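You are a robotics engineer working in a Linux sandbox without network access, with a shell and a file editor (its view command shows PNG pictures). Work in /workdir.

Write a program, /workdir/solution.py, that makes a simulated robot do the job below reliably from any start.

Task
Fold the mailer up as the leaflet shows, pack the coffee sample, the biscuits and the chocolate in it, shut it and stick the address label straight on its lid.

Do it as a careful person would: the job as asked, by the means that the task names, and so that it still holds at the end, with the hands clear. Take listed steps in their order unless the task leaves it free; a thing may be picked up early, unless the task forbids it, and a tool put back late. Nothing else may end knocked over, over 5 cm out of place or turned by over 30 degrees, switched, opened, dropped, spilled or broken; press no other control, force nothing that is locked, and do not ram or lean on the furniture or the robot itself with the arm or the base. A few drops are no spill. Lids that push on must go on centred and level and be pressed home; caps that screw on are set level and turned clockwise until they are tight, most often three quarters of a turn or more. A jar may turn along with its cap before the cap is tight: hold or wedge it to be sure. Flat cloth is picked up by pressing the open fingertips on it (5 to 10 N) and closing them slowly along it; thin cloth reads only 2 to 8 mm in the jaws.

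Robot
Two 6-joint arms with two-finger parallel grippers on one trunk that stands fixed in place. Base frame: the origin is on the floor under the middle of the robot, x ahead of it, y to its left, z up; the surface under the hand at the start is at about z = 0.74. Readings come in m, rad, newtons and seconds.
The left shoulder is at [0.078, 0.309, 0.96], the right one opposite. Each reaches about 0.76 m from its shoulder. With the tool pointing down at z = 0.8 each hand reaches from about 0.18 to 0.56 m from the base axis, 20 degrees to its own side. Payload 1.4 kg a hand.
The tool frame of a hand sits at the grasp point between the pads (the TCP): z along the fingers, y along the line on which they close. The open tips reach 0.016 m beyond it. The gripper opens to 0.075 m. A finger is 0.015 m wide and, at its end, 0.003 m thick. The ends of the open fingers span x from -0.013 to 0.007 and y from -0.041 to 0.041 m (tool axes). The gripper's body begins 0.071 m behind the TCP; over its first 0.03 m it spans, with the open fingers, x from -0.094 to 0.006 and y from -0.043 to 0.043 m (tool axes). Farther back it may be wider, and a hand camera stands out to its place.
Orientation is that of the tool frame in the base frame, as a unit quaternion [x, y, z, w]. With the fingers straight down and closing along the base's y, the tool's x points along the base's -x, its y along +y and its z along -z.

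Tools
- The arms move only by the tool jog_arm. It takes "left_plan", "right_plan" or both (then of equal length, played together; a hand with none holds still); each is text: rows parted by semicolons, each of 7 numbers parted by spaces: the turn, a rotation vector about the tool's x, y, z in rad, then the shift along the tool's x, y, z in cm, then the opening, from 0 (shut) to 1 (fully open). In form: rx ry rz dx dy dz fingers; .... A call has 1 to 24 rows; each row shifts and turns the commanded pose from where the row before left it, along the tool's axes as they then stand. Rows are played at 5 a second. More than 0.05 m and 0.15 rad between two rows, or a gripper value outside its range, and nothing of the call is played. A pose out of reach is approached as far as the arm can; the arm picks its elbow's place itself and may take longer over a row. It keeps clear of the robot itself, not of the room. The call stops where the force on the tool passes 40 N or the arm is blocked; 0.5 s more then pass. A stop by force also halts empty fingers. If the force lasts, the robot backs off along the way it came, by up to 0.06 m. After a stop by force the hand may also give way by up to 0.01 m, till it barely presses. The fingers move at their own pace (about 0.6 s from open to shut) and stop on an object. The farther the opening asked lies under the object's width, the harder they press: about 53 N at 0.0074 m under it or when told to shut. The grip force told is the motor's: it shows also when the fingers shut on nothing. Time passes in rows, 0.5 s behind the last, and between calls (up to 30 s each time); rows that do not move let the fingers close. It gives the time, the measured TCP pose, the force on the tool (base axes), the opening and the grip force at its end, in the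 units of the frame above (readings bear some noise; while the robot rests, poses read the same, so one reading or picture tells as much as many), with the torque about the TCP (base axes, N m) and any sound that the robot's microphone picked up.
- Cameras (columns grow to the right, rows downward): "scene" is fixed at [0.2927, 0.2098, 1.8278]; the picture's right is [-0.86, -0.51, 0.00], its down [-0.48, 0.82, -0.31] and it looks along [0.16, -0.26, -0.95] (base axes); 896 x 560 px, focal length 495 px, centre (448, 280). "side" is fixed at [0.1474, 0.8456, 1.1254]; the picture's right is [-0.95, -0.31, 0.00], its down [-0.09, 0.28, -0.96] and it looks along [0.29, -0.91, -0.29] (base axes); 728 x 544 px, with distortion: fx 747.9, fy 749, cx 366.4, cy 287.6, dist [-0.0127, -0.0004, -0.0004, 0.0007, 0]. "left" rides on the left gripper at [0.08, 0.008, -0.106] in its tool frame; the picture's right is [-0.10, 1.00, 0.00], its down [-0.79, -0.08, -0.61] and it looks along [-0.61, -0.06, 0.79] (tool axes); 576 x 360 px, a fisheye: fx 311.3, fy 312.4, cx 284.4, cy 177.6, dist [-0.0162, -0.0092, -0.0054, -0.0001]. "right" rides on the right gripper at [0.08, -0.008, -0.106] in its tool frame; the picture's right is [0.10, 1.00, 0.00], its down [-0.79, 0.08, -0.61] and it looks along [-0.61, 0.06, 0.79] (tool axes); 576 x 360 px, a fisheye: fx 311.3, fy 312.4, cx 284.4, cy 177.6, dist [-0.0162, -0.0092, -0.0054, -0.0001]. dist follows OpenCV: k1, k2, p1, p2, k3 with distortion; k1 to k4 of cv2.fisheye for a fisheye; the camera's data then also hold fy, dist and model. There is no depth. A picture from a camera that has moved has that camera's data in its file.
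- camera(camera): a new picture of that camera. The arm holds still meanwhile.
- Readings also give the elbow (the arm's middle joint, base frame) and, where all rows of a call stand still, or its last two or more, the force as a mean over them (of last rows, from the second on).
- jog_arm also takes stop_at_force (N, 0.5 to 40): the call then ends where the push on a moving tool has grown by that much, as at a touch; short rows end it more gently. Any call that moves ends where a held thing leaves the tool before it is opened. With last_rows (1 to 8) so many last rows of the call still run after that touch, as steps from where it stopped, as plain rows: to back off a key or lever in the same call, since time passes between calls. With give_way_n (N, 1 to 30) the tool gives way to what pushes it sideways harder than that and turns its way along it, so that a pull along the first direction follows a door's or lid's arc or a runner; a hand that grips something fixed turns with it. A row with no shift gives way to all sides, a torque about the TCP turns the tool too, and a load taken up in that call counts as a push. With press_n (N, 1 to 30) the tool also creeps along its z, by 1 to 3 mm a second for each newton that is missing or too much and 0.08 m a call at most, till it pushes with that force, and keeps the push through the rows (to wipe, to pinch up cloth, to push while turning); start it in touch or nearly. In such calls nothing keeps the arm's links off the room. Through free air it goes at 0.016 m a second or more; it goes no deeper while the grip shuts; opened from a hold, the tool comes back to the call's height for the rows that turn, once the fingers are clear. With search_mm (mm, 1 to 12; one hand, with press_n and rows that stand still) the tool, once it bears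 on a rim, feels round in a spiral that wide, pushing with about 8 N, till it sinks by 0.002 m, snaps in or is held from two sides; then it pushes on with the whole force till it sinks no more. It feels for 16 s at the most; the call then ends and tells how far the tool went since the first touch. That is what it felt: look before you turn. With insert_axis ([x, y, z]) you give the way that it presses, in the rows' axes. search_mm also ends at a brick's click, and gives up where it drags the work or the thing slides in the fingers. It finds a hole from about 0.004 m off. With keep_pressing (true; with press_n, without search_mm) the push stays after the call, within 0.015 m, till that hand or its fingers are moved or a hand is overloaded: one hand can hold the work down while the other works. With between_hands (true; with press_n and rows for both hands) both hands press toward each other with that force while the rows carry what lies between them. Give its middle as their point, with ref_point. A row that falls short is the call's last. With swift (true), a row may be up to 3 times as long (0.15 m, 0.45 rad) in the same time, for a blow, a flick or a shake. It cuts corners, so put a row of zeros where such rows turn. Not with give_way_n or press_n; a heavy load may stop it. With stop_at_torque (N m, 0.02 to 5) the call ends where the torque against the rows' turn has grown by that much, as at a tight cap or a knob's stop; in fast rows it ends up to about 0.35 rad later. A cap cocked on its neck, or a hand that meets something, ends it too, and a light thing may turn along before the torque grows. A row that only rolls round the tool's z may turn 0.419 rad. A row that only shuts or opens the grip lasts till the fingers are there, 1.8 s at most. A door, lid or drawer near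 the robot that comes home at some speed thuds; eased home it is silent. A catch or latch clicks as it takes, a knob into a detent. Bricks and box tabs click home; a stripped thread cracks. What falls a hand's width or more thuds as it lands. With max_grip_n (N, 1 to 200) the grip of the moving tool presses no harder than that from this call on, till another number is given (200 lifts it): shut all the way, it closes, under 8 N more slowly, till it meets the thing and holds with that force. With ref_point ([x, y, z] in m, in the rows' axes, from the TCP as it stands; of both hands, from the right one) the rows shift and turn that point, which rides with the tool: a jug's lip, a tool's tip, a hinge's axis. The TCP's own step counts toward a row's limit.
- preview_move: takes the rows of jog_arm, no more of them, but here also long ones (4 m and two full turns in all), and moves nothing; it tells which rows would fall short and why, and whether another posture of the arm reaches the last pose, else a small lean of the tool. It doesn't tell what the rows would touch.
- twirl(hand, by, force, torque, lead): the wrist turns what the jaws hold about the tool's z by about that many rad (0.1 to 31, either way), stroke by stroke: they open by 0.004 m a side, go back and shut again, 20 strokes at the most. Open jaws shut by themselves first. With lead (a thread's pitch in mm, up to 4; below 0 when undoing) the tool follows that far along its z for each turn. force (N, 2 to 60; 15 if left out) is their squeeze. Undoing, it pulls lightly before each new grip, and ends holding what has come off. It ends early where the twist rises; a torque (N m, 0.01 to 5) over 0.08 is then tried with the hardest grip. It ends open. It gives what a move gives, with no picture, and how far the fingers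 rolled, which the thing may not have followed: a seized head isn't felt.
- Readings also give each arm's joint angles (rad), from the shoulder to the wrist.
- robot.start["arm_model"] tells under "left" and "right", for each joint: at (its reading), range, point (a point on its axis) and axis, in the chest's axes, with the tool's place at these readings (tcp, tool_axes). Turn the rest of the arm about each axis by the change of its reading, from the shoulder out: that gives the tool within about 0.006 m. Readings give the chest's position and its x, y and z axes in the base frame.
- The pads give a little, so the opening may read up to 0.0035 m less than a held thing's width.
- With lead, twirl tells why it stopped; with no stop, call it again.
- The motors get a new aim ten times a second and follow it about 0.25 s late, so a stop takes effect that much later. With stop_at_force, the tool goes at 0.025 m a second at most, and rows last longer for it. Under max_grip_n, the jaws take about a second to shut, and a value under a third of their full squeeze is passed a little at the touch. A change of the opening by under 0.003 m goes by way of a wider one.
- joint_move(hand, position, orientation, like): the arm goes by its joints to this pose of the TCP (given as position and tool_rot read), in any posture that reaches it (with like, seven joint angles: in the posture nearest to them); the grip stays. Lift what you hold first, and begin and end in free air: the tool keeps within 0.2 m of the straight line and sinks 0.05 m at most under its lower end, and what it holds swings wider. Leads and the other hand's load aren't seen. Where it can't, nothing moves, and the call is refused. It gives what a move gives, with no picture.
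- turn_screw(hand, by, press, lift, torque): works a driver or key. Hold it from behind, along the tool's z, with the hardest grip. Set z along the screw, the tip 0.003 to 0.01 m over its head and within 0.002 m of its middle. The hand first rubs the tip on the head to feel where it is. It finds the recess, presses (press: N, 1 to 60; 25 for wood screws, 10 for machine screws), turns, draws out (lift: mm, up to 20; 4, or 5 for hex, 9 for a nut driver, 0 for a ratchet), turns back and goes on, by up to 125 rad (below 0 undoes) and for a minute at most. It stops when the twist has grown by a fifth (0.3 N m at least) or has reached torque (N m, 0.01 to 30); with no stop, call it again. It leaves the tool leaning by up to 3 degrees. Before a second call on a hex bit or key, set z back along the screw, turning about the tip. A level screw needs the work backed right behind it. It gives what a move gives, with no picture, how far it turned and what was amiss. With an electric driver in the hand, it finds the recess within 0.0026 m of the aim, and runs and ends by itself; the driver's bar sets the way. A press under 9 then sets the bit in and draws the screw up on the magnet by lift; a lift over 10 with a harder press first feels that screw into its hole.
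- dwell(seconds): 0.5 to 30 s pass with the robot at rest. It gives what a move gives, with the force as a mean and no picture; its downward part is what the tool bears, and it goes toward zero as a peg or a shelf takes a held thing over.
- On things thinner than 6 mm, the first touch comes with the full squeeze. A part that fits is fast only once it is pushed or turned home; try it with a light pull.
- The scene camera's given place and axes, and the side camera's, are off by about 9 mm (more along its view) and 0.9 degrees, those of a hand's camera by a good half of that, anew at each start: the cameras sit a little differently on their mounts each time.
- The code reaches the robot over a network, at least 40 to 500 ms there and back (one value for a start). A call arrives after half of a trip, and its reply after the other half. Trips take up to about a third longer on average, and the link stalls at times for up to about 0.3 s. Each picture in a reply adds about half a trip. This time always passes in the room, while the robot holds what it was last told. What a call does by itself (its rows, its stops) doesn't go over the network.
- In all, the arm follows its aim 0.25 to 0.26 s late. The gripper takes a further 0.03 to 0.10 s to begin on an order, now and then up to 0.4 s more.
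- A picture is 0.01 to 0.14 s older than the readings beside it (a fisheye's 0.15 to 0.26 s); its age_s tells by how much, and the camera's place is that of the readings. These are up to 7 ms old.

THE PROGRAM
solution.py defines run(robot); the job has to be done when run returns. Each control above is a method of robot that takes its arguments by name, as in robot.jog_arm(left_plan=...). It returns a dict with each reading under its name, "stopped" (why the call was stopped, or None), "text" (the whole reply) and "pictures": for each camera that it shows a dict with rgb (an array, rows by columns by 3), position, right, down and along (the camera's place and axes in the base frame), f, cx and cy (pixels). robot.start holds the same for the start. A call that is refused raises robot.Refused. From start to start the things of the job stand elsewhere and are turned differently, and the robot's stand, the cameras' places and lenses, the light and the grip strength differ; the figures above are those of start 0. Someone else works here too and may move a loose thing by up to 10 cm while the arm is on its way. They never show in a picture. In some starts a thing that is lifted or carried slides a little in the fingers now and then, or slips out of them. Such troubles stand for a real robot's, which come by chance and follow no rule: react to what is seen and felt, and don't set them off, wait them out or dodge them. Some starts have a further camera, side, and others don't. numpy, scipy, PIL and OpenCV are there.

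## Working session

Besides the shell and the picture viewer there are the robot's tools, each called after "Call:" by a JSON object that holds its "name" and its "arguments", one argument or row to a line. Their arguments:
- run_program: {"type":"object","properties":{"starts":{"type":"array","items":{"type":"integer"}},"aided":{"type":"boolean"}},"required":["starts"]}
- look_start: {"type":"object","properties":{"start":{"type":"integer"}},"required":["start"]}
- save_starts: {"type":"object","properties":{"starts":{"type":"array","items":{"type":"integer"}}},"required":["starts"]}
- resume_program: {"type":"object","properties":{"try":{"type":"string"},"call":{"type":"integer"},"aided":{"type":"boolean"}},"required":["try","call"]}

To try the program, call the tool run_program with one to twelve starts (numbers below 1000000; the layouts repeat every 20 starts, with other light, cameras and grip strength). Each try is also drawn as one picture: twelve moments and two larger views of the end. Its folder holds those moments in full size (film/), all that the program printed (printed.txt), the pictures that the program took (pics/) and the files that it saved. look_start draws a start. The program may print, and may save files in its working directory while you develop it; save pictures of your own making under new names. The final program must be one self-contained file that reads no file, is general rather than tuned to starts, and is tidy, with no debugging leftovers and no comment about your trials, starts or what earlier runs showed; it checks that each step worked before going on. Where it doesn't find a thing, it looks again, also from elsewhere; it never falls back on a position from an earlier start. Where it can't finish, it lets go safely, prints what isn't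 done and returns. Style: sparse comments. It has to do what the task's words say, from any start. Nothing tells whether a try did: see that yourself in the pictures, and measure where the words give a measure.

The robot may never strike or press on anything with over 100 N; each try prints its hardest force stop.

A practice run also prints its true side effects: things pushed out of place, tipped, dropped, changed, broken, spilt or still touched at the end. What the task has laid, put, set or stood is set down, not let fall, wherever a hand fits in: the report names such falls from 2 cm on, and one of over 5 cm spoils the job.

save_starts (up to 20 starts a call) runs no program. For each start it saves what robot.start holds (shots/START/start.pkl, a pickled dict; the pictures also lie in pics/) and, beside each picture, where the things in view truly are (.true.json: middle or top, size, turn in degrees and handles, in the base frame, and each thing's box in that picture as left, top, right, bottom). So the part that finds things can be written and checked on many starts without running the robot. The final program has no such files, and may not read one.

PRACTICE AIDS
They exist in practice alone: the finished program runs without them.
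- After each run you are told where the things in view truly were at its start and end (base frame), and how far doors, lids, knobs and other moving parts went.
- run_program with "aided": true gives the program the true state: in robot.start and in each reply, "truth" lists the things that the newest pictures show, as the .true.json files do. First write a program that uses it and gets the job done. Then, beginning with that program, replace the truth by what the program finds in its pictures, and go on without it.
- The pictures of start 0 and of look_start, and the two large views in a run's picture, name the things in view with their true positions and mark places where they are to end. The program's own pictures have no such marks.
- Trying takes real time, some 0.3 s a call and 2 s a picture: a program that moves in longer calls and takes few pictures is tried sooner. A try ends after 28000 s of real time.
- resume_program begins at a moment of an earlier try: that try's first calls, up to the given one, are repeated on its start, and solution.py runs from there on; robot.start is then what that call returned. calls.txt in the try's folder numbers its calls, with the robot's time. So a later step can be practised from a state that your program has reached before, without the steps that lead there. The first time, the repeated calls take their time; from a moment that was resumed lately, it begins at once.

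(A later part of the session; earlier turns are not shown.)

View /workdir/tmp/m0.png

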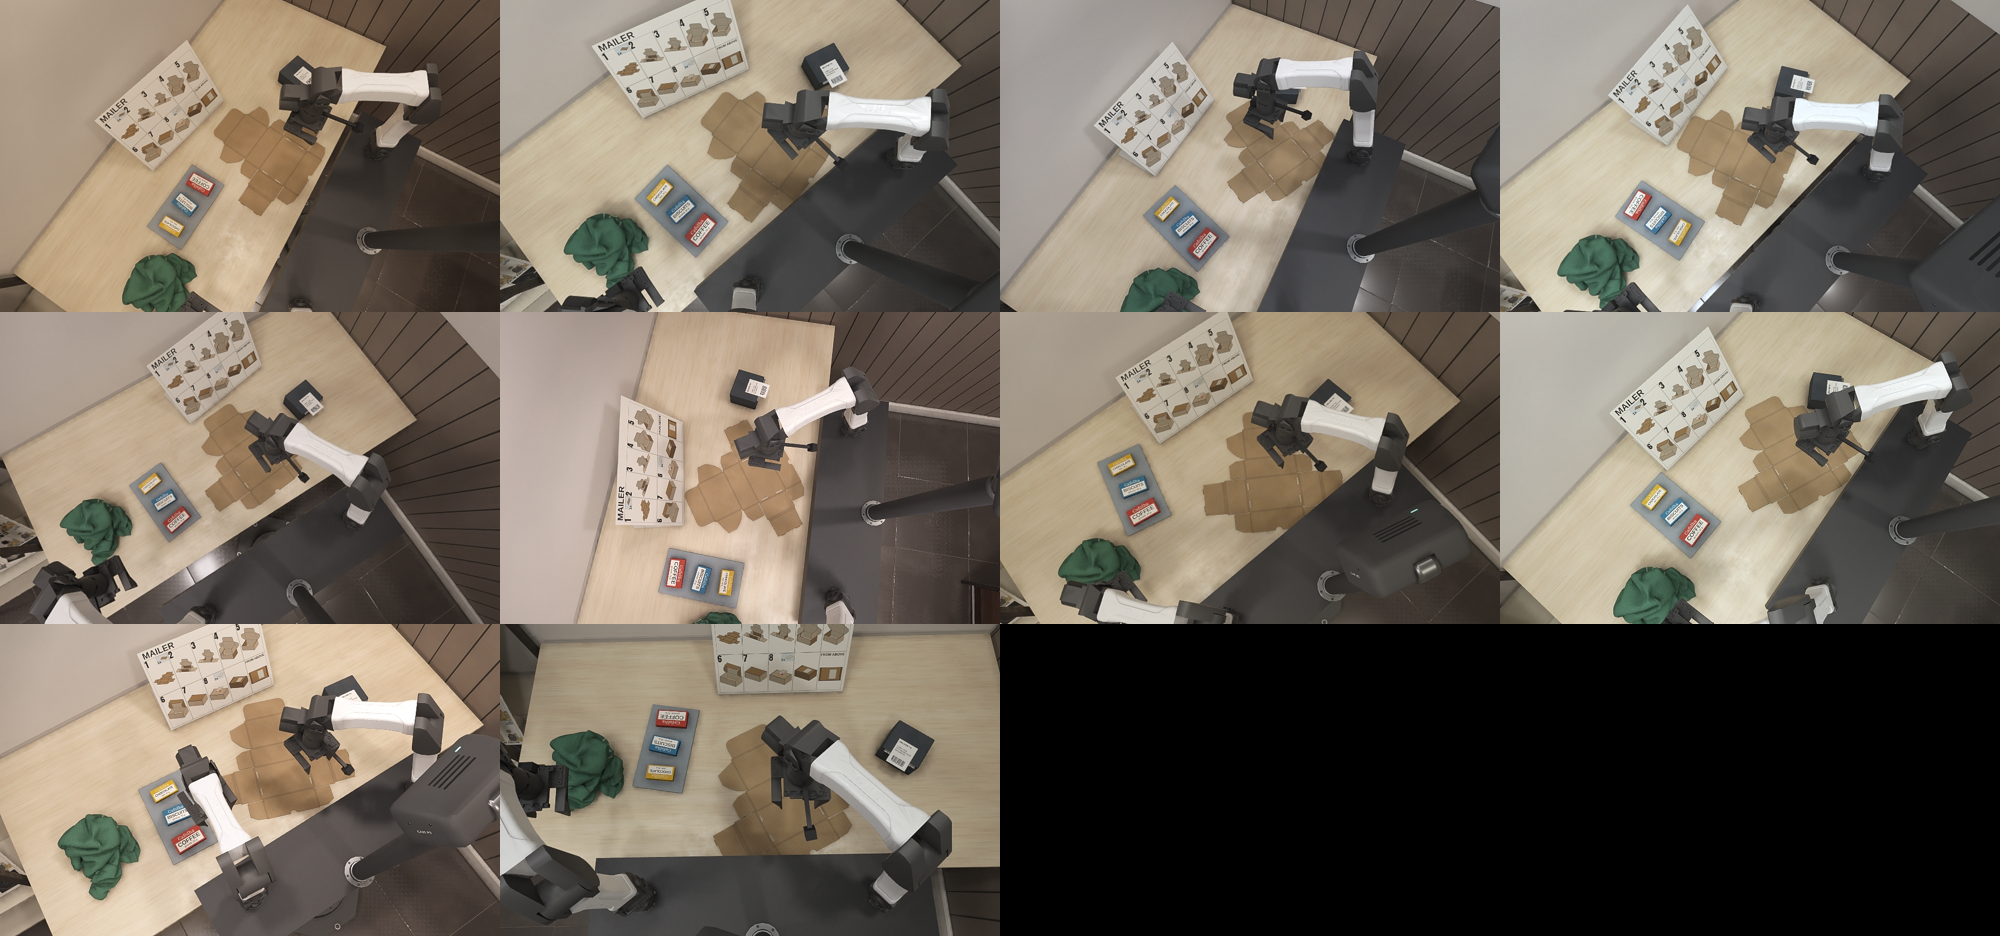

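View /workdir/tmp/m1.png

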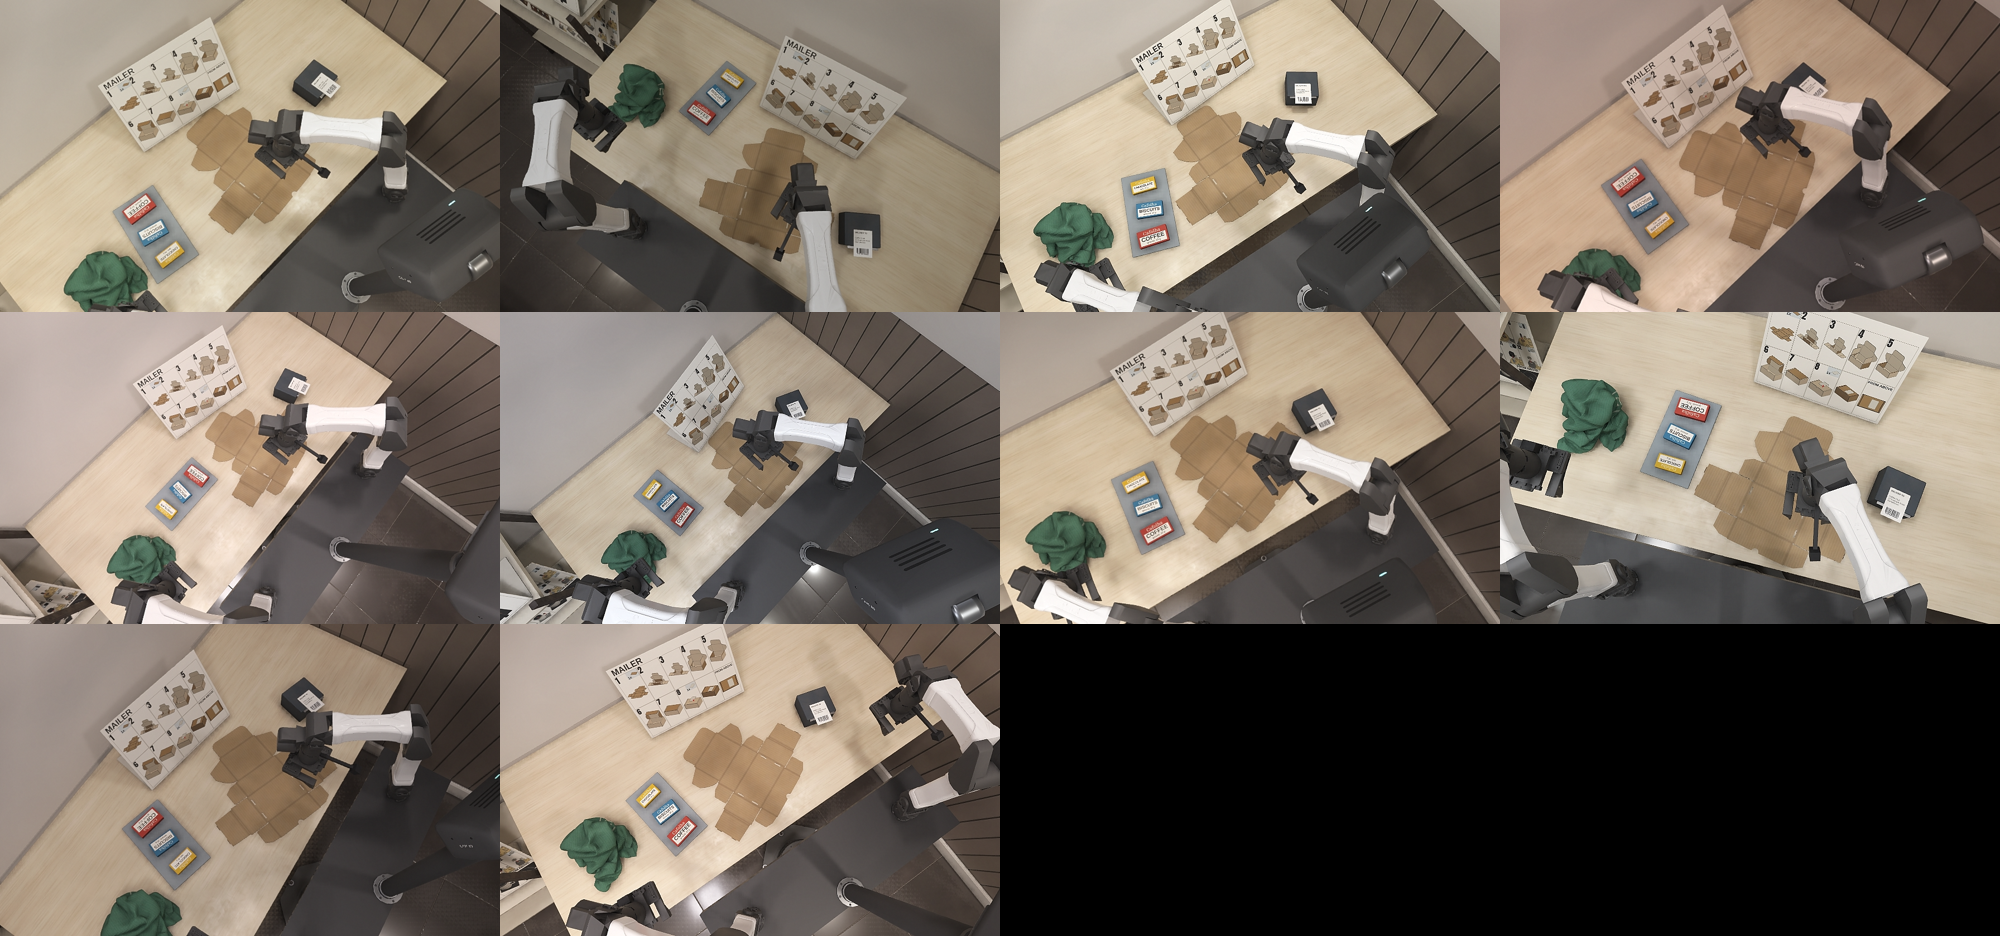

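```bash
cd /workdir; python3 -c "
from PIL import Image
M=Image.new('RGB',(5*400,4*300))
for i in range(20):
    im=Image.open(f'shots/{i}/pics/000_side.png').resize((400,300))
    M.paste(im,((i%5)*400,(i//5)*300))
M.save('tmp/m0.png')
im=Image.open('shots/17/pics/000_scene.png').crop((450,0,800,220)).resize((1750,1100),Image.LANCZOS).save('tmp/l.png')
"
python3 - <<'E'
import json,pickle,glob
for i in [19]:
    T={}
    for f in glob.glob(f'shots/{i}/pics/*.true.json'):
        for t in json.load(open(f))['things']: T[t['name']]=t
    for n,t in T.items():
        t.pop('box',None);print(t)
names=set()
for f in glob.glob(f'shots/*/pics/*.true.json'):
    for t in json.load(open(f))['things']: names.add(t['name'])
print(names)
E
```

```text
{'name': 'mailer', 'centre': [0.437, 0.015, 0.741], 'size': [0.186, 0.118, 0.003], 'yaw': -65.0, 'tilt': 0, 'foot_top_z': [0.74, 0.743]}
{'name': 'coffee sample', 'centre': [0.433, 0.36, 0.756], 'size': [0.1, 0.056, 0.017], 'yaw': -76.0, 'tilt': 0, 'foot_top_z': [0.748, 0.765]}
{'name': 'mailer inside', 'top': [0.44, 0.017, 0.743], 'size': [0.142, 0.091], 'yaw': -65.0}
{'name': 'biscuits', 'centre': [0.528, 0.373, 0.756], 'size': [0.09, 0.052, 0.016], 'yaw': -85.0, 'tilt': 0, 'foot_top_z': [0.748, 0.764]}
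{'name': 'chocolate', 'centre': [0.617, 0.397, 0.756], 'size': [0.085, 0.045, 0.016], 'yaw': -77.0, 'tilt': 0, 'foot_top_z': [0.748, 0.764]}
{'name': 'address label', 'centre': [0.506, -0.313, 0.815], 'size': [0.06, 0.085, 0.0], 'yaw': -104.0, 'tilt': 0, 'foot_top_z': [0.814, 0.816]}
{'name': 'label feeder', 'centre': [0.545, -0.323, 0.777], 'size': [0.12, 0.118, 0.075], 'yaw': -104.0, 'tilt': 0, 'foot_top_z': [0.74, 0.815]}
{'name': 'mailer right front ear', 'centre': [0.403, -0.13, 0.741], 'handles': [[0.415, -0.147, 0.741]], 'moves': 'turns', 'axis': [-0.9, -0.43, 0.0], 'pivot': [0.39, -0.107, 0.741], 'now': -0.0, 'shut_open': [90.0, 0.0]}
{'name': 'mailer right inner wall', 'centre': [0.526, -0.171, 0.741], 'handles': [[0.537, -0.196, 0.741]], 'moves': 'turns', 'axis': [-0.9, -0.43, 0.0], 'pivot': [0.51, -0.14, 0.741], 'now': 0.0, 'shut_open': [90.0, 0.0]}
{'name': 'mailer right wall top', 'centre': [0.509, -0.137, 0.741], 'moves': 'turns', 'axis': [-0.9, -0.43, 0.0], 'pivot': [0.508, -0.133, 0.741], 'now': 0.0, 'shut_open': [90.0, 0.0]}
{'name': 'mailer left inner wall', 'centre': [0.348, 0.201, 0.741], 'handles': [[0.336, 0.226, 0.741]], 'moves': 'turns', 'axis': [0.9, 0.43, 0.0], 'pivot': [0.363, 0.169, 0.741], 'now': 0.0, 'shut_open': [90.0, 0.0]}
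{'name': 'green t-shirt', 'centre': [0.553, 0.633, 0.784], 'corners': [[0.405, 0.698, 0.747], [0.452, 0.548, 0.742], [0.628, 0.57, 0.801], [0.624, 0.723, 0.743]], 'top_z': 0.884}
{'name': 'gift goods board', 'centre': [0.527, 0.377, 0.744], 'size': [0.16, 0.29, 0.008], 'yaw': -80.0, 'tilt': 0, 'foot_top_z': [0.74, 0.748]}
{'name': 'mailer right outer wall', 'centre': [0.492, -0.102, 0.741], 'moves': 'turns', 'axis': [-0.9, -0.43, 0.0], 'pivot': [0.477, -0.069, 0.741], 'now': -0.0, 'shut_open': [90.0, 0.0]}
{'name': 'mailer front wall', 'centre': [0.352, -0.026, 0.741], 'moves': 'turns', 'axis': [-0.43, 0.9, 0.0], 'pivot': [0.384, -0.01, 0.741], 'now': 0.0, 'shut_open': [90.0, 0.0]}
{'name': 'mailer left wall top', 'centre': [0.365, 0.166, 0.741], 'moves': 'turns', 'axis': [0.9, 0.43, 0.0], 'pivot': [0.366, 0.163, 0.741], 'now': 0.0, 'shut_open': [90.0, 0.0]}
{'mailer right front ear', 'mailer right inner wall', 'mailer front wall', 'coffee sample', 'gift goods board', 'mailer lid', 'mailer inside', 'mailer back wall', 'address label', 'label feeder', 'mailer right lid wing', 'mailer left front ear', 'biscuits', 'mailer', 'green t-shirt', 'mailer right wall top', 'mailer left wall top', 'mailer left outer wall', 'mailer right outer wall', 'mailer right back ear', 'mailer left back ear', 'chocolate', 'mailer left inner wall'}
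```

View /workdir/tmp/l.png

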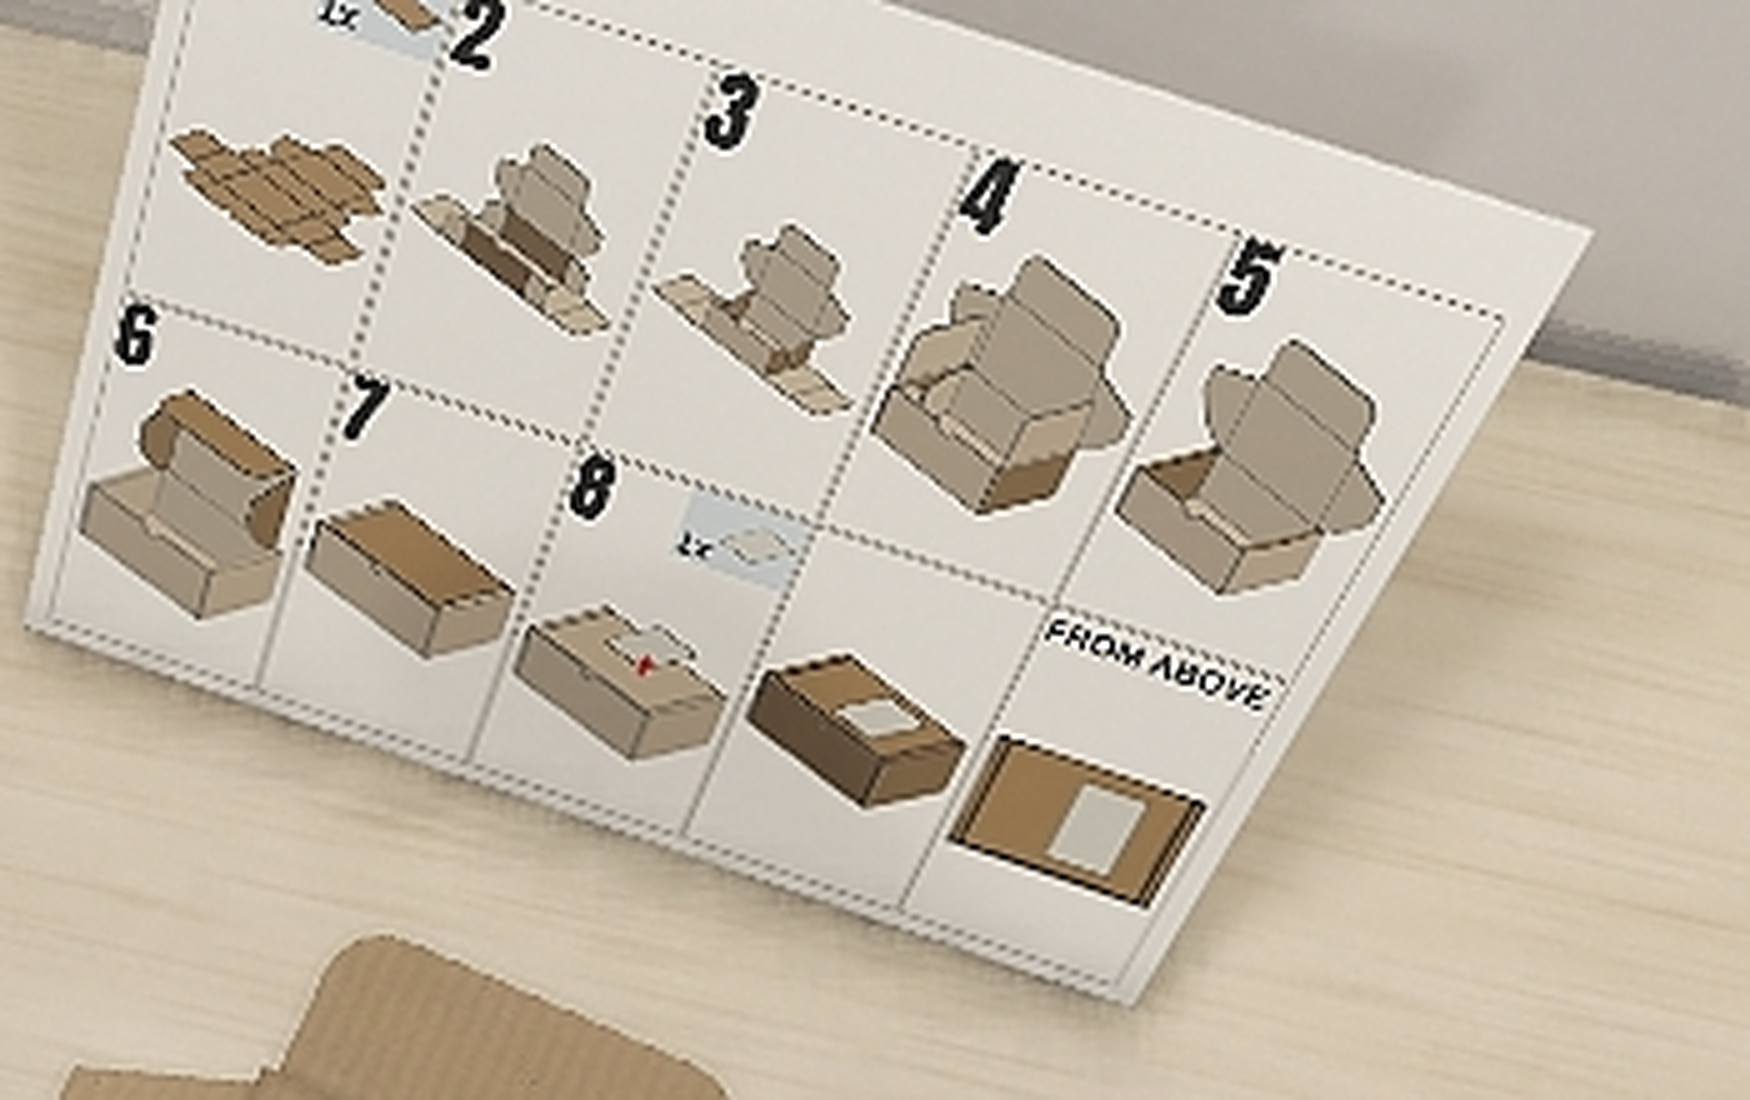

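```bash
cd /workdir; python3 - <<'E'
import json,pickle,glob,numpy as np,collections
D=collections.defaultdict(list)
for i in range(20):
    T={}
    for f in glob.glob(f'shots/{i}/pics/*.true.json'):
        for t in json.load(open(f))['things']: T[t['name']]=t
    m=T['mailer'];a=np.radians(m['yaw']+90);R=np.array([[np.cos(a),-np.sin(a),0],[np.sin(a),np.cos(a),0],[0,0,1]])
    c=np.array(m['centre'])
    for n,t in T.items():
        if 'pivot' in t:
            D[n].append(np.r_[R.T@(np.array(t['centre'])-c),R.T@(np.array(t['pivot'])-c),R.T@np.array(t['axis']),t['shut_open'],t['now']])
for n in sorted(D): print(n,len(D[n]),np.round(np.mean(D[n],0),4).tolist())
E
python3 -c "
import importlib
for m in ['mujoco','matplotlib','numba','torch','sklearn','skimage','scipy','cv2','PIL','trimesh']:
    try: x=importlib.import_module(m);print(m,getattr(x,'__version__',''))
    except Exception as e: print(m,'no')
"; which gcc g++ cc
python3 -c "
from PIL import Image
M=Image.new('RGB',(3*600,2*448))
for k,i in enumerate([1,3,8,9,12,19]):
    im=Image.open(f'shots/{i}/pics/000_side.png').resize((600,448))
    M.paste(im,((k%3)*600,(k//3)*448))
M.save('tmp/m0.png')"
```

```text
mailer back wall 19 [0.0946, 0.0, 0.0, 0.059, 0.0001, 0.0, 0.0023, -0.9998, 0.0, 90.0, 0.0, 0.0]
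mailer front wall 20 [-0.0941, -0.0002, 0.0, -0.0589, -0.0001, 0.0, -0.0026, 0.9997, 0.0, 90.0, 0.0, 0.0]
mailer left back ear 9 [0.0929, 0.1165, 0.0, 0.0951, 0.0901, 0.0, 0.9988, 0.0026, 0.0, 90.0, 0.0, 0.0]
mailer left front ear 17 [-0.0933, 0.1163, 0.0, -0.0953, 0.0897, 0.0, 1.0, 0.0022, 0.0, 90.0, 0.0, 0.0]
mailer left inner wall 3 [-0.0018, 0.2063, 0.0, -0.0014, 0.1714, 0.0, 1.0009, 0.0064, 0.0, 90.0, 0.0, 0.0]
mailer left outer wall 17 [0.0, 0.1288, 0.0, -0.0001, 0.0931, 0.0, 0.9997, 0.0019, 0.0, 90.0, 0.0, 0.0]
mailer left wall top 11 [-0.0002, 0.1677, 0.0, -0.0001, 0.1643, 0.0, 0.9994, 0.0015, 0.0, 90.0, 0.0, 0.0]
mailer lid 3 [0.1872, -0.0001, 0.0, 0.1302, -0.0001, 0.0, 0.0014, -0.9995, 0.0, 90.0, 0.0, 0.0]
mailer right back ear 15 [0.0933, -0.1164, 0.0, 0.0954, -0.0898, 0.0, -1.0003, -0.002, 0.0, 90.0, 0.0, 0.0]
mailer right front ear 19 [-0.0928, -0.1166, 0.0, -0.095, -0.0901, 0.0, -0.9996, -0.0028, 0.0, 90.0, 0.0, 0.0]
mailer right inner wall 14 [0.0007, -0.2061, 0.0, 0.0004, -0.1712, 0.0, -1.0003, -0.0029, 0.0, 90.0, 0.0, 0.0]
mailer right lid wing 2 [0.1877, -0.1086, 0.0, 0.186, -0.0814, 0.0, -0.9984, -0.0025, 0.0, 90.0, 0.0, 0.0]
mailer right outer wall 20 [0.0003, -0.1291, 0.0, 0.0003, -0.0933, 0.0, -0.9997, -0.0026, 0.0, 90.0, 0.0, 0.0]
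mailer right wall top 16 [0.0004, -0.1679, 0.0, 0.0004, -0.1644, 0.0, -0.9997, -0.003, 0.0, 90.0, 0.0, 0.0]
mujoco 3.10.0
matplotlib no
numba no
torch no
sklearn no
skimage no
scipy 1.16.1
cv2 4.12.0
PIL 12.3.0
trimesh nowhich: no gcc in (/usr/local/sbin:/usr/local/bin:/usr/sbin:/usr/bin:/sbin:/bin)
which: no g++ in (/usr/local/sbin:/usr/local/bin:/usr/sbin:/usr/bin:/sbin:/bin)
which: no cc in (/usr/local/sbin:/usr/local/bin:/usr/sbin:/usr/bin:/sbin:/bin)
```

View /workdir/tmp/m0.png

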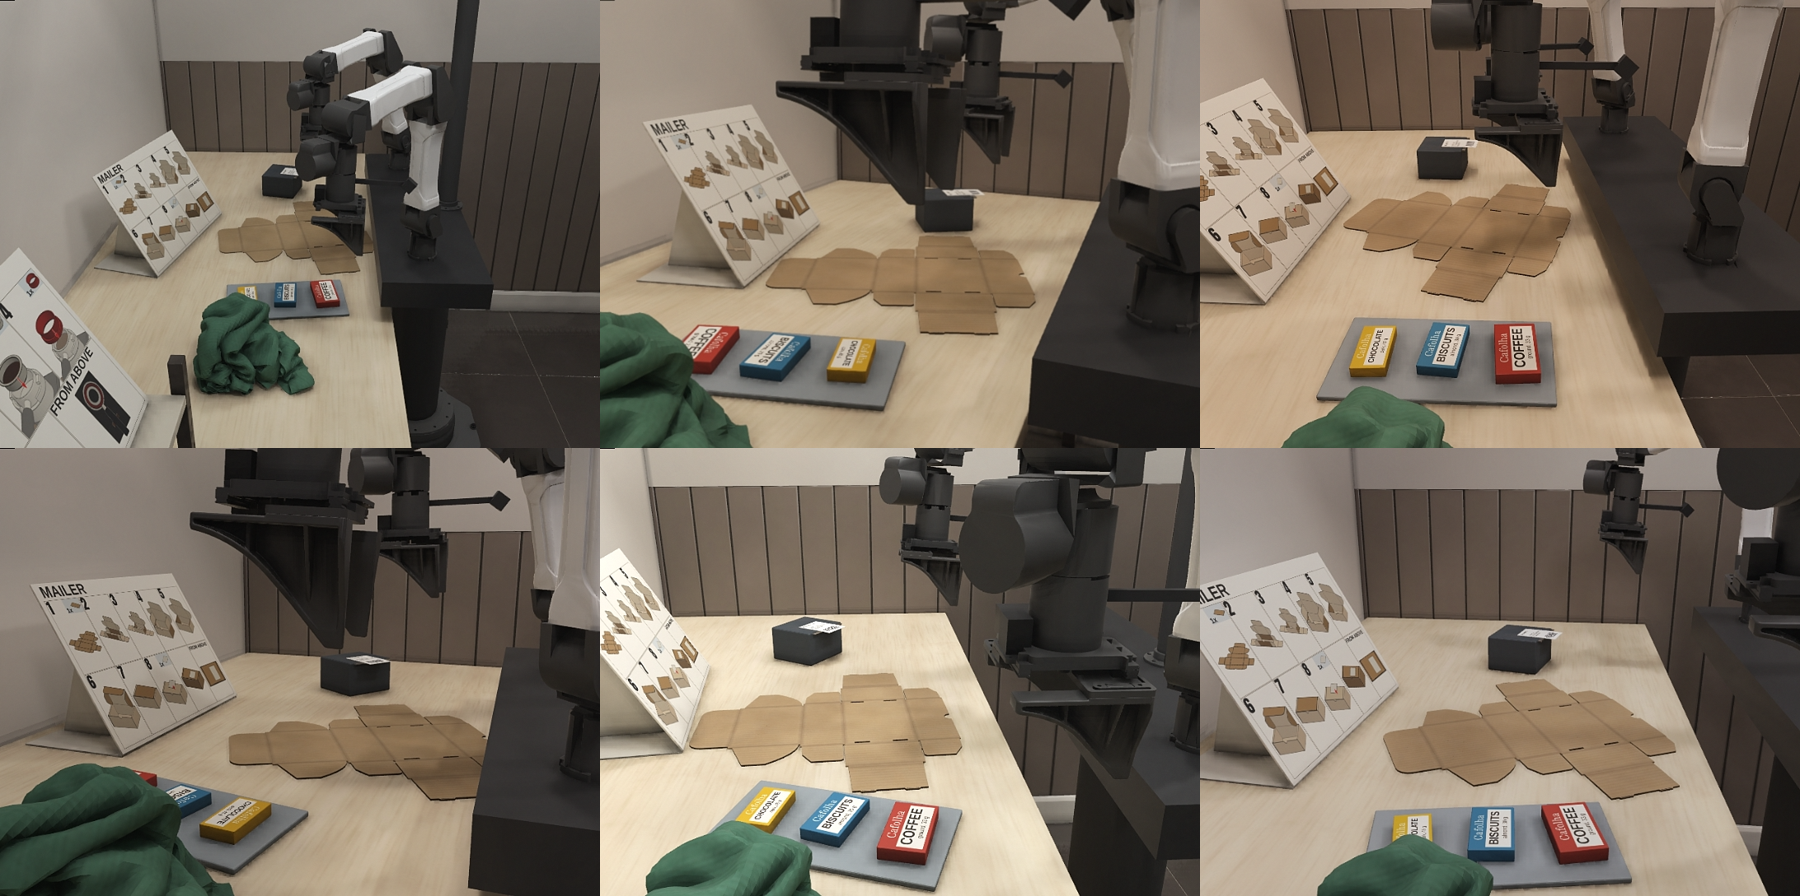

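```bash
cd /workdir; mkdir -p src; cat > src/core.py <<'E'
import numpy as np
import cv2
from scipy.spatial.transform import Rotation as Rot

HANDS = ("left", "right")
UP = np.array([0.0, 0.0, 1.0])
DOWN = np.diag([-1.0, 1.0, -1.0])


def vec(*a):
    return np.array(a, float)


def unit(v):
    return np.asarray(v, float) / np.linalg.norm(v)


def rot(axis, deg):
    return Rot.from_rotvec(unit(axis) * np.radians(deg)).as_matrix()


def rz(deg):
    return rot(UP, deg)


def pose(p, R=np.eye(3)):
    T = np.eye(4)
    T[:3, :3], T[:3, 3] = R, p
    return T


def inv(T):
    return pose(-T[:3, :3].T @ T[:3, 3], T[:3, :3].T)


def apply(T, p):
    return np.asarray(p, float) @ T[:3, :3].T + T[:3, 3]


def rotvec(R):
    return Rot.from_matrix(R).as_rotvec()


def twist(x):
    return pose(x[:3], Rot.from_rotvec(x[3:6]).as_matrix())


def blend(A, B, s):
    w = rotvec(A[:3, :3].T @ B[:3, :3])
    return pose(A[:3, 3] + s * (B[:3, 3] - A[:3, 3]), A[:3, :3] @ Rot.from_rotvec(s * w).as_matrix())


def gap(A, B):
    return np.linalg.norm(A[:3, 3] - B[:3, 3]), np.linalg.norm(rotvec(A[:3, :3].T @ B[:3, :3]))


def wrap(deg, period=360.0):
    return (deg + period / 2) % period - period / 2


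class Chain:
    """Kinematics of one arm; the dummy third joint is left out."""

    def __init__(self, model, chest):
        keep = [0, 1, 3, 4, 5, 6]
        self.q0 = np.array(model["at"])[keep]
        self.lo, self.hi = np.array(model["range"])[keep].T
        self.point = np.array(model["point"])[keep] + chest
        self.axis = np.array([unit(model["axis"][k]) for k in keep])
        self.T0 = pose(np.array(model["tcp"]) + chest, Rot.from_matrix(np.array(model["tool_axes"]).T).as_matrix())

    def frames(self, q):
        Rs = Rot.from_rotvec(self.axis * (q - self.q0)[:, None]).as_matrix()
        T, points, axes = np.eye(4), [], []
        for R, p, a in zip(Rs, self.point, self.axis):
            points.append(T[:3, :3] @ p + T[:3, 3])
            axes.append(T[:3, :3] @ a)
            T = T @ pose(p - R @ p, R)
        return T @ self.T0, np.array(points), np.array(axes)

    def fk(self, q):
        return self.frames(q)[0]

    def ik(self, goal, q=None):
        q = self.q0.copy() if q is None else np.array(q, float)
        for _ in range(40):
            T, points, axes = self.frames(q)
            e = np.r_[goal[:3, 3] - T[:3, 3], 0.2 * rotvec(goal[:3, :3] @ T[:3, :3].T)]
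            if np.linalg.norm(e) < 1e-4:
                break
            J = np.r_[np.cross(axes, T[:3, 3] - points).T, 0.2 * axes.T]
            step = np.linalg.solve(J.T @ J + 1e-4 * np.eye(6), J.T @ e)
            q = np.clip(q + step * min(1.0, 0.5 / np.abs(step).max()), self.lo, self.hi)
        return q, np.linalg.norm(e)

    def margin(self, q):
        return min((q - self.lo).min(), (self.hi - q).min())


class Camera:
    def __init__(self, pic):
        self.rgb = pic.get("rgb")
        R = np.array([pic["right"], pic["down"], pic["along"]], float).T
        self.T = pose(pic["position"], Rot.from_matrix(R).as_matrix())
        self.f = vec(pic["f"], pic.get("fy", pic["f"]))
        self.c = vec(pic["cx"], pic["cy"])
        self.model = pic.get("model")
        self.dist = np.array(pic.get("dist", np.zeros(5)), float)

    def pixels(self, local):
        x = local[..., :2]
        if self.model == "fisheye":
            r = np.linalg.norm(x, axis=-1) + 1e-12
            t = np.arctan2(r, local[..., 2])
            k, t2 = self.dist, np.minimum(t * t, 2.0)
            x = x * (t * (1 + t2 * (k[0] + t2 * (k[1] + t2 * (k[2] + t2 * k[3])))) / r)[..., None]
        else:
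            x = x / np.maximum(local[..., 2:], 1e-6)
            r2 = np.minimum((x * x).sum(-1, keepdims=True), 2.0)
            x = x * (1 + r2 * (self.dist[0] + r2 * self.dist[1]))
        return x * self.f + self.c

    def project(self, points, T=None):
        return self.pixels(apply(inv(self.T if T is None else T), points))

    def rays(self, px):
        x = (np.asarray(px, float) - self.c) / self.f
        r = np.linalg.norm(x, axis=-1, keepdims=True) + 1e-12
        t, k = r.copy(), self.dist
        for _ in range(8):
            t2 = t * t
            t = r / (1 + t2 * (k[0] + t2 * (k[1] + (t2 * (k[2] + t2 * k[3]) if self.model == "fisheye" else 0))))
        if self.model != "fisheye":
            t = np.arctan(t)
        return np.concatenate([x / r * np.sin(t), np.cos(t)], -1)

    def on_plane(self, px, z, T=None):
        T = self.T if T is None else T
        d = self.rays(px) @ T[:3, :3].T
        return T[:3, 3] + d * ((z - T[2, 3]) / d[..., 2])[..., None]

    def top_view(self, frame, lo, hi, step, T=None):
        """The plane z = 0 of a frame, with rows along its x and columns along its y."""
        a, b = np.meshgrid(np.arange(lo[0], hi[0], step), np.arange(lo[1], hi[1], step), indexing="ij")
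        px = self.project(apply(frame, np.stack([a, b, 0 * a], -1)), T).astype(np.float32)
        return cv2.remap(self.rgb, px[..., 0], px[..., 1], cv2.INTER_LINEAR)
E
cat > src/x0.py <<'E'
import pickle
class Bot:
    def __init__(s, robot):
        s.robot=robot; s.r=robot.start; s.log=[]
        s.cmd={h:s.read(h) for h in HANDS}; s.open={h:min(1,s.r[h+'_grip_width']/0.075) for h in HANDS}
    def read(s,h): return pose(s.r[h+'_position'],Rot.from_quat(s.r[h+'_tool_rot']).as_matrix())
    def go(s,goals,grip={},step=0.04,turn=0.14,**kw):
        n=max(1,max(int(np.ceil(max(gap(s.cmd[h],g)[0]/step,gap(s.cmd[h],g)[1]/turn))) for h,g in goals.items()))
        rows={h:[] for h in goals}
        for h,g in goals.items():
            A=s.cmd[h];P=A; s.open[h]=grip.get(h,s.open[h])
            for i in range(n):
                Q=blend(A,g,(i+1)/n);D=inv(P)@Q;P=Q
                rows[h].append(' '.join('%.5f'%x for x in [*rotvec(D[:3,:3]),*(D[:3,3]*100),s.open[h]]))
            s.cmd[h]=g
        for k in range(0,n,24):
            s.r=s.robot.jog_arm(**{h+'_plan':';'.join(rows[h][k:k+24]) for h in goals},**kw)
        for h in goals:
            T=s.read(h);print(h,'cmd',s.cmd[h][:3,3].round(4),'err mm',((T[:3,3]-s.cmd[h][:3,3])*1e3).round(1),'deg',np.degrees(rotvec(T[:3,:3]@s.cmd[h][:3,:3].T)).round(1),'F',s.r[h+'_force'],s.r['stopped'],list(s.r.get('pictures',{})))
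    def pic(s,c):
        r=s.robot.camera(camera=c); s.log.append(r); return r
def run(robot):
    b=Bot(robot)
    b.go({'left':pose((0.3,0.45,1.0),DOWN),'right':pose((0.3,-0.45,1.0),DOWN)})
    print(b.r['text']); print(b.r.keys())
    r=b.pic('scene'); print(r['text'],r.keys())
    for x,y,z in [(0.35,0.0,0.98),(0.45,0.0,0.95),(0.55,0.05,0.92),(0.42,-0.12,0.85),(0.38,0.0,0.85),(0.38,0.1,0.85),(0.55,0.05,0.85),(0.63,0.1,0.85)]:
        b.go({'right':pose((x,y,z),rz(25)@rot((0,1,0),15)@DOWN)})
        b.pic('right')
    b.go({'right':pose((0.35,-0.0,0.9),DOWN),'left':pose((0.35,0.2,0.9),rz(-90)@rot((0,1,0),-25)@DOWN)},grip={'right':0})
    b.pic('left');b.pic('right');b.pic('side');b.pic('scene')
    pickle.dump(b.log,open('log.pkl','wb'))
E
cat src/core.py src/x0.py > solution.py
```

```text
(no output)
```

Call:
{"name": "run_program", "arguments": {
  "starts": [19],
  "aided": true
}}

```text
start 19: the program ran to its end; ended at 19 s after 23 calls; force stops 0; side effects: none; picture: runs/002_start19/film.png
truly, at the start (base frame, m): mailer middle [0.437, 0.015, 0.741], turned -65.0 degrees; coffee sample middle [0.433, 0.36, 0.756], turned -76.0 degrees; mailer inside top [0.44, 0.017, 0.743], turned -65.0 degrees; biscuits middle [0.528, 0.373, 0.756], turned -85.0 degrees; chocolate middle [0.617, 0.397, 0.756], turned -77.0 degrees; address label middle [0.506, -0.313, 0.815], turned -104.0 degrees; label feeder middle [0.545, -0.323, 0.777], turned -104.0 degrees; mailer right front ear middle [0.403, -0.13, 0.741], turned to -0.0 degrees (shut 90.0, open 0.0); mailer right inner wall middle [0.526, -0.171, 0.741], turned to 0.0 degrees (shut 90.0, open 0.0); mailer right wall top middle [0.509, -0.137, 0.741], turned to 0.0 degrees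 (shut 90.0, open 0.0); mailer left inner wall middle [0.348, 0.201, 0.741], turned to 0.0 degrees (shut 90.0, open 0.0); green t-shirt middle [0.553, 0.633, 0.784]; gift goods board middle [0.527, 0.377, 0.744], turned -80.0 degrees; mailer right outer wall middle [0.492, -0.102, 0.741], turned to -0.0 degrees (shut 90.0, open 0.0); mailer front wall middle [0.352, -0.026, 0.741], turned to 0.0 degrees (shut 90.0, open 0.0); mailer left wall top middle [0.365, 0.166, 0.741], turned to 0.0 degrees (shut 90.0, open 0.0)
truly, at the end (base frame, m): mailer middle [0.437, 0.015, 0.741], turned -65.0 degrees; coffee sample middle [0.433, 0.36, 0.756], turned -76.0 degrees; mailer inside top [0.44, 0.017, 0.743], turned -65.0 degrees; biscuits middle [0.528, 0.373, 0.756], turned -85.0 degrees; chocolate middle [0.617, 0.397, 0.756], turned -77.0 degrees; address label middle [0.506, -0.313, 0.815], turned -104.0 degrees; mailer left inner wall middle [0.348, 0.201, 0.741], turned to 0.0 degrees (shut 90.0, open 0.0); mailer left wall top middle [0.365, 0.166, 0.741], turned to 0.0 degrees (shut 90.0, open 0.0); mailer left outer wall middle [0.381, 0.131, 0.741], turned to -0.0 degrees (shut 90.0, open 0.0); mailer left back ear middle [0.471, 0.16, 0.741], turned to 0.0 degrees (shut 90.0, open 0.0); mailer left front ear middle [0.303, 0.08, 0.741], turned to -0.0 degrees (shut 90.0, open 0.0); mailer left lid wing middle [0.559, 0.194, 0.741], turned to 0.0 degrees (shut 90.0, open 0.0); mailer back wall middle [0.522, 0.056, 0.741], turned to -0.0 degrees (shut 90.0, open 0.0); mailer front wall middle [0.352, -0.026, 0.741], turned to 0.0 degrees (shut 90.0, open 0.0); gift goods board middle [0.527, 0.377, 0.744], turned -80.0 degrees; mailer lid middle [0.606, 0.096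, 0.741], turned to -0.0 degrees (shut 90.0, open 0.0)
truly, parts that move: mailer right front ear turns from 90 (shut) to 0 (open) degrees: -0 at the start, -0 to -0 on the way, -0 at the end; mailer right inner wall turns from 90 (shut) to 0 (open) degrees: 0 at the start, 0 to 0 on the way, 0 at the end; mailer right wall top turns from 90 (shut) to 0 (open) degrees: 0 at the start, 0 to 0 on the way, 0 at the end; mailer left inner wall turns from 90 (shut) to 0 (open) degrees: 0 at the start, 0 to 0 on the way, 0 at the end; mailer right outer wall turns from 90 (shut) to 0 (open) degrees: -0 at the start, -0 to -0 on the way, -0 at the end; mailer front wall turns from 90 (shut) to 0 (open) degrees: 0 at the start, 0 to 0 on the way, 0 at the end; mailer left wall top turns from 90 (shut) to 0 (open) degrees: 0 at the start, 0 to 0 on the way, 0 at the end; mailer left outer wall turns from 90 (shut) to 0 (open) degrees: -0 at the start, -0 to -0 on the way, -0 at the end
0.1] F [-6.6, 2.7, -3.8] None []
time_s: 1.3
left_position: [0.2949, 0.4487, 0.9997]
left_tool_rot: [0.0, 1.0, 0.002, 0.001]
left_force: [-3.9, -1.7, -2.4]
left_moment: [0.03, 0.02, -0.06]
left_grip_width: 0.0753
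left_grasp_force: 0.1
left_joint angles: [-0.489, 0.168, 0.0, 1.566, 1.407, 1.573, -0.489]
left_elbow: [0.1209, 0.3303, 1.2187]
right_position: [0.2976, -0.4489, 0.9993]
right_tool_rot: [0.001, 1.0, -0.004, 0.001]
right_force: [-6.6, 2.7, -3.8]
right_moment: [-0.1, -0.05, -0.04]
right_grip_width: 0.0749
right_grasp_force: 0.0
right_joint angles: [-0.483, 0.175, 0.0, 1.559, 1.403, 1.578, -0.482]
right_elbow: [0.1192, -0.3306, 1.2225]
left joints allow a turn about the tool's z of: [1.571, -2.618]
right joints allow a turn about the tool's z of: [2.618, -1.571]
chest position: [-0.0001, 0.0, 0.9601]
chest axes: [[1.0, 0.0, 0.0], [0.0, 1.0, 0.0], [0.0, 0.0, 1.0]]
dict_keys(['stopped', 'text', 'time_s', 'left_position', 'left_tool_rot', 'left_force', 'left_moment', 'left_grip_width', 'left_grasp_force', 'left_joint angles', 'left_elbow', 'right_position', 'right_tool_rot', 'right_force', 'right_moment', 'right_grip_width', 'right_grasp_force', 'right_joint angles', 'right_elbow', "left joints allow a turn about the tool's z of", "right joints allow a turn about the tool's z of", 'chest position', 'chest axes', 'truth', 'pictures'])
taken dict_keys(['stopped', 'text', 'taken', 'truth', 'pictures'])
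right cmd [0.35 0.   0.98] err mm [ -24.  -195.    10.1] deg [  1.4  -6.8 -10.7] F [-7.2, -2.0, -2.7] None []
right cmd [0.45 0.   0.95] err mm [-113.3 -195.6   36.1] deg [  1.4  -6.6 -11.1] F [-4.8, -0.8, -2.4] None []
right cmd [0.55 0.05 0.92] err mm [-204.3 -244.1   63.9] deg [  1.5  -6.9 -11.2] F [-5.3, -1.0, -1.4] None []
right cmd [ 0.42 -0.12  0.85] err mm [-221.8 -213.7   39. ] deg [  2.   -6.8 -11. ] F [3.2, 0.4, 0.9] None []
right cmd [0.38 0.   0.85] err mm [-183.8 -305.6   38.3] deg [ 1.7 -7.1 -9.9] F [4.0, -0.9, 1.6] None []
right cmd [0.38 0.1  0.85] err mm [-183.7 -404.    38.2] deg [ 1.7 -7.2 -9.2] F [3.6, -2.7, 1.5] None []
right cmd [0.55 0.05 0.85] err mm [-200.9 -429.2   53.8] deg [  2.1  -7.4 -10.9] F [-6.1, 3.0, -1.9] None []
right cmd [0.63 0.1  0.85] err mm [-195.1 -452.3   67.3] deg [  1.6  -7.1 -10.5] F [-9.1, 0.2, -3.2] None []
right cmd [ 0.35 -0.    0.9 ] err mm [-205.5 -400.2   30.4] deg [  1.   -7.2 -11. ] F [2.5, -0.7, 1.9] None []
left cmd [0.35 0.2  0.9 ] err mm [0.4 4.  5.7] deg [ 0.4 -0.5  1.1] F [-0.2, 0.3, 0.6] None []
```

```bash
cd /workdir; ls runs/*; cut -c1-300 runs/002_start19/calls.txt | head -30; head -5 runs/002_start19/printed.txt; ls runs/002_start19/pics
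```

```text
calls.txt
film
film.png
log.pkl
pics
printed.txt
solution.py
1 1.3 s jog_arm
2 1.5 s camera
3 3.7 s jog_arm
4 3.9 s camera
5 4.9 s jog_arm
6 5.2 s camera
7 6.2 s jog_arm
8 6.4 s camera
9 8.4 s jog_arm
10 8.6 s camera
11 9.8 s jog_arm
12 10.0 s camera
13 11.0 s jog_arm
14 11.2 s camera
15 13.1 s jog_arm
16 13.3 s camera
17 14.7 s jog_arm
18 14.9 s camera
19 18.1 s jog_arm
20 18.3 s camera
21 18.6 s camera
22 18.9 s camera
23 19.3 s camera
left cmd [0.3  0.45 1.  ] err mm [-5.1 -1.3 -0.3] deg [ 0.2 -0.1  0. ] F [-3.9, -1.7, -2.4] None []
right cmd [ 0.3  -0.45  1.  ] err mm [-2.4  1.1 -0.7] deg [-0.5 -0.1 -0.1] F [-6.6, 2.7, -3.8] None []
time_s: 1.3
left_position: [0.2949, 0.4487, 0.9997]
left_tool_rot: [0.0, 1.0, 0.002, 0.001]
000_left.json
000_left.png
000_right.json
000_right.png
000_scene.json
000_scene.png
000_side.json
000_side.png
002_scene.json
002_scene.png
004_right.json
004_right.png
006_right.json
006_right.png
008_right.json
008_right.png
011_right.json
011_right.png
013_right.json
013_right.png
015_right.json
015_right.png
017_right.json
017_right.png
020_right.json
020_right.png
022_left.json
022_left.png
023_right.json
023_right.png
024_side.json
024_side.png
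025_scene.json
025_scene.png
```

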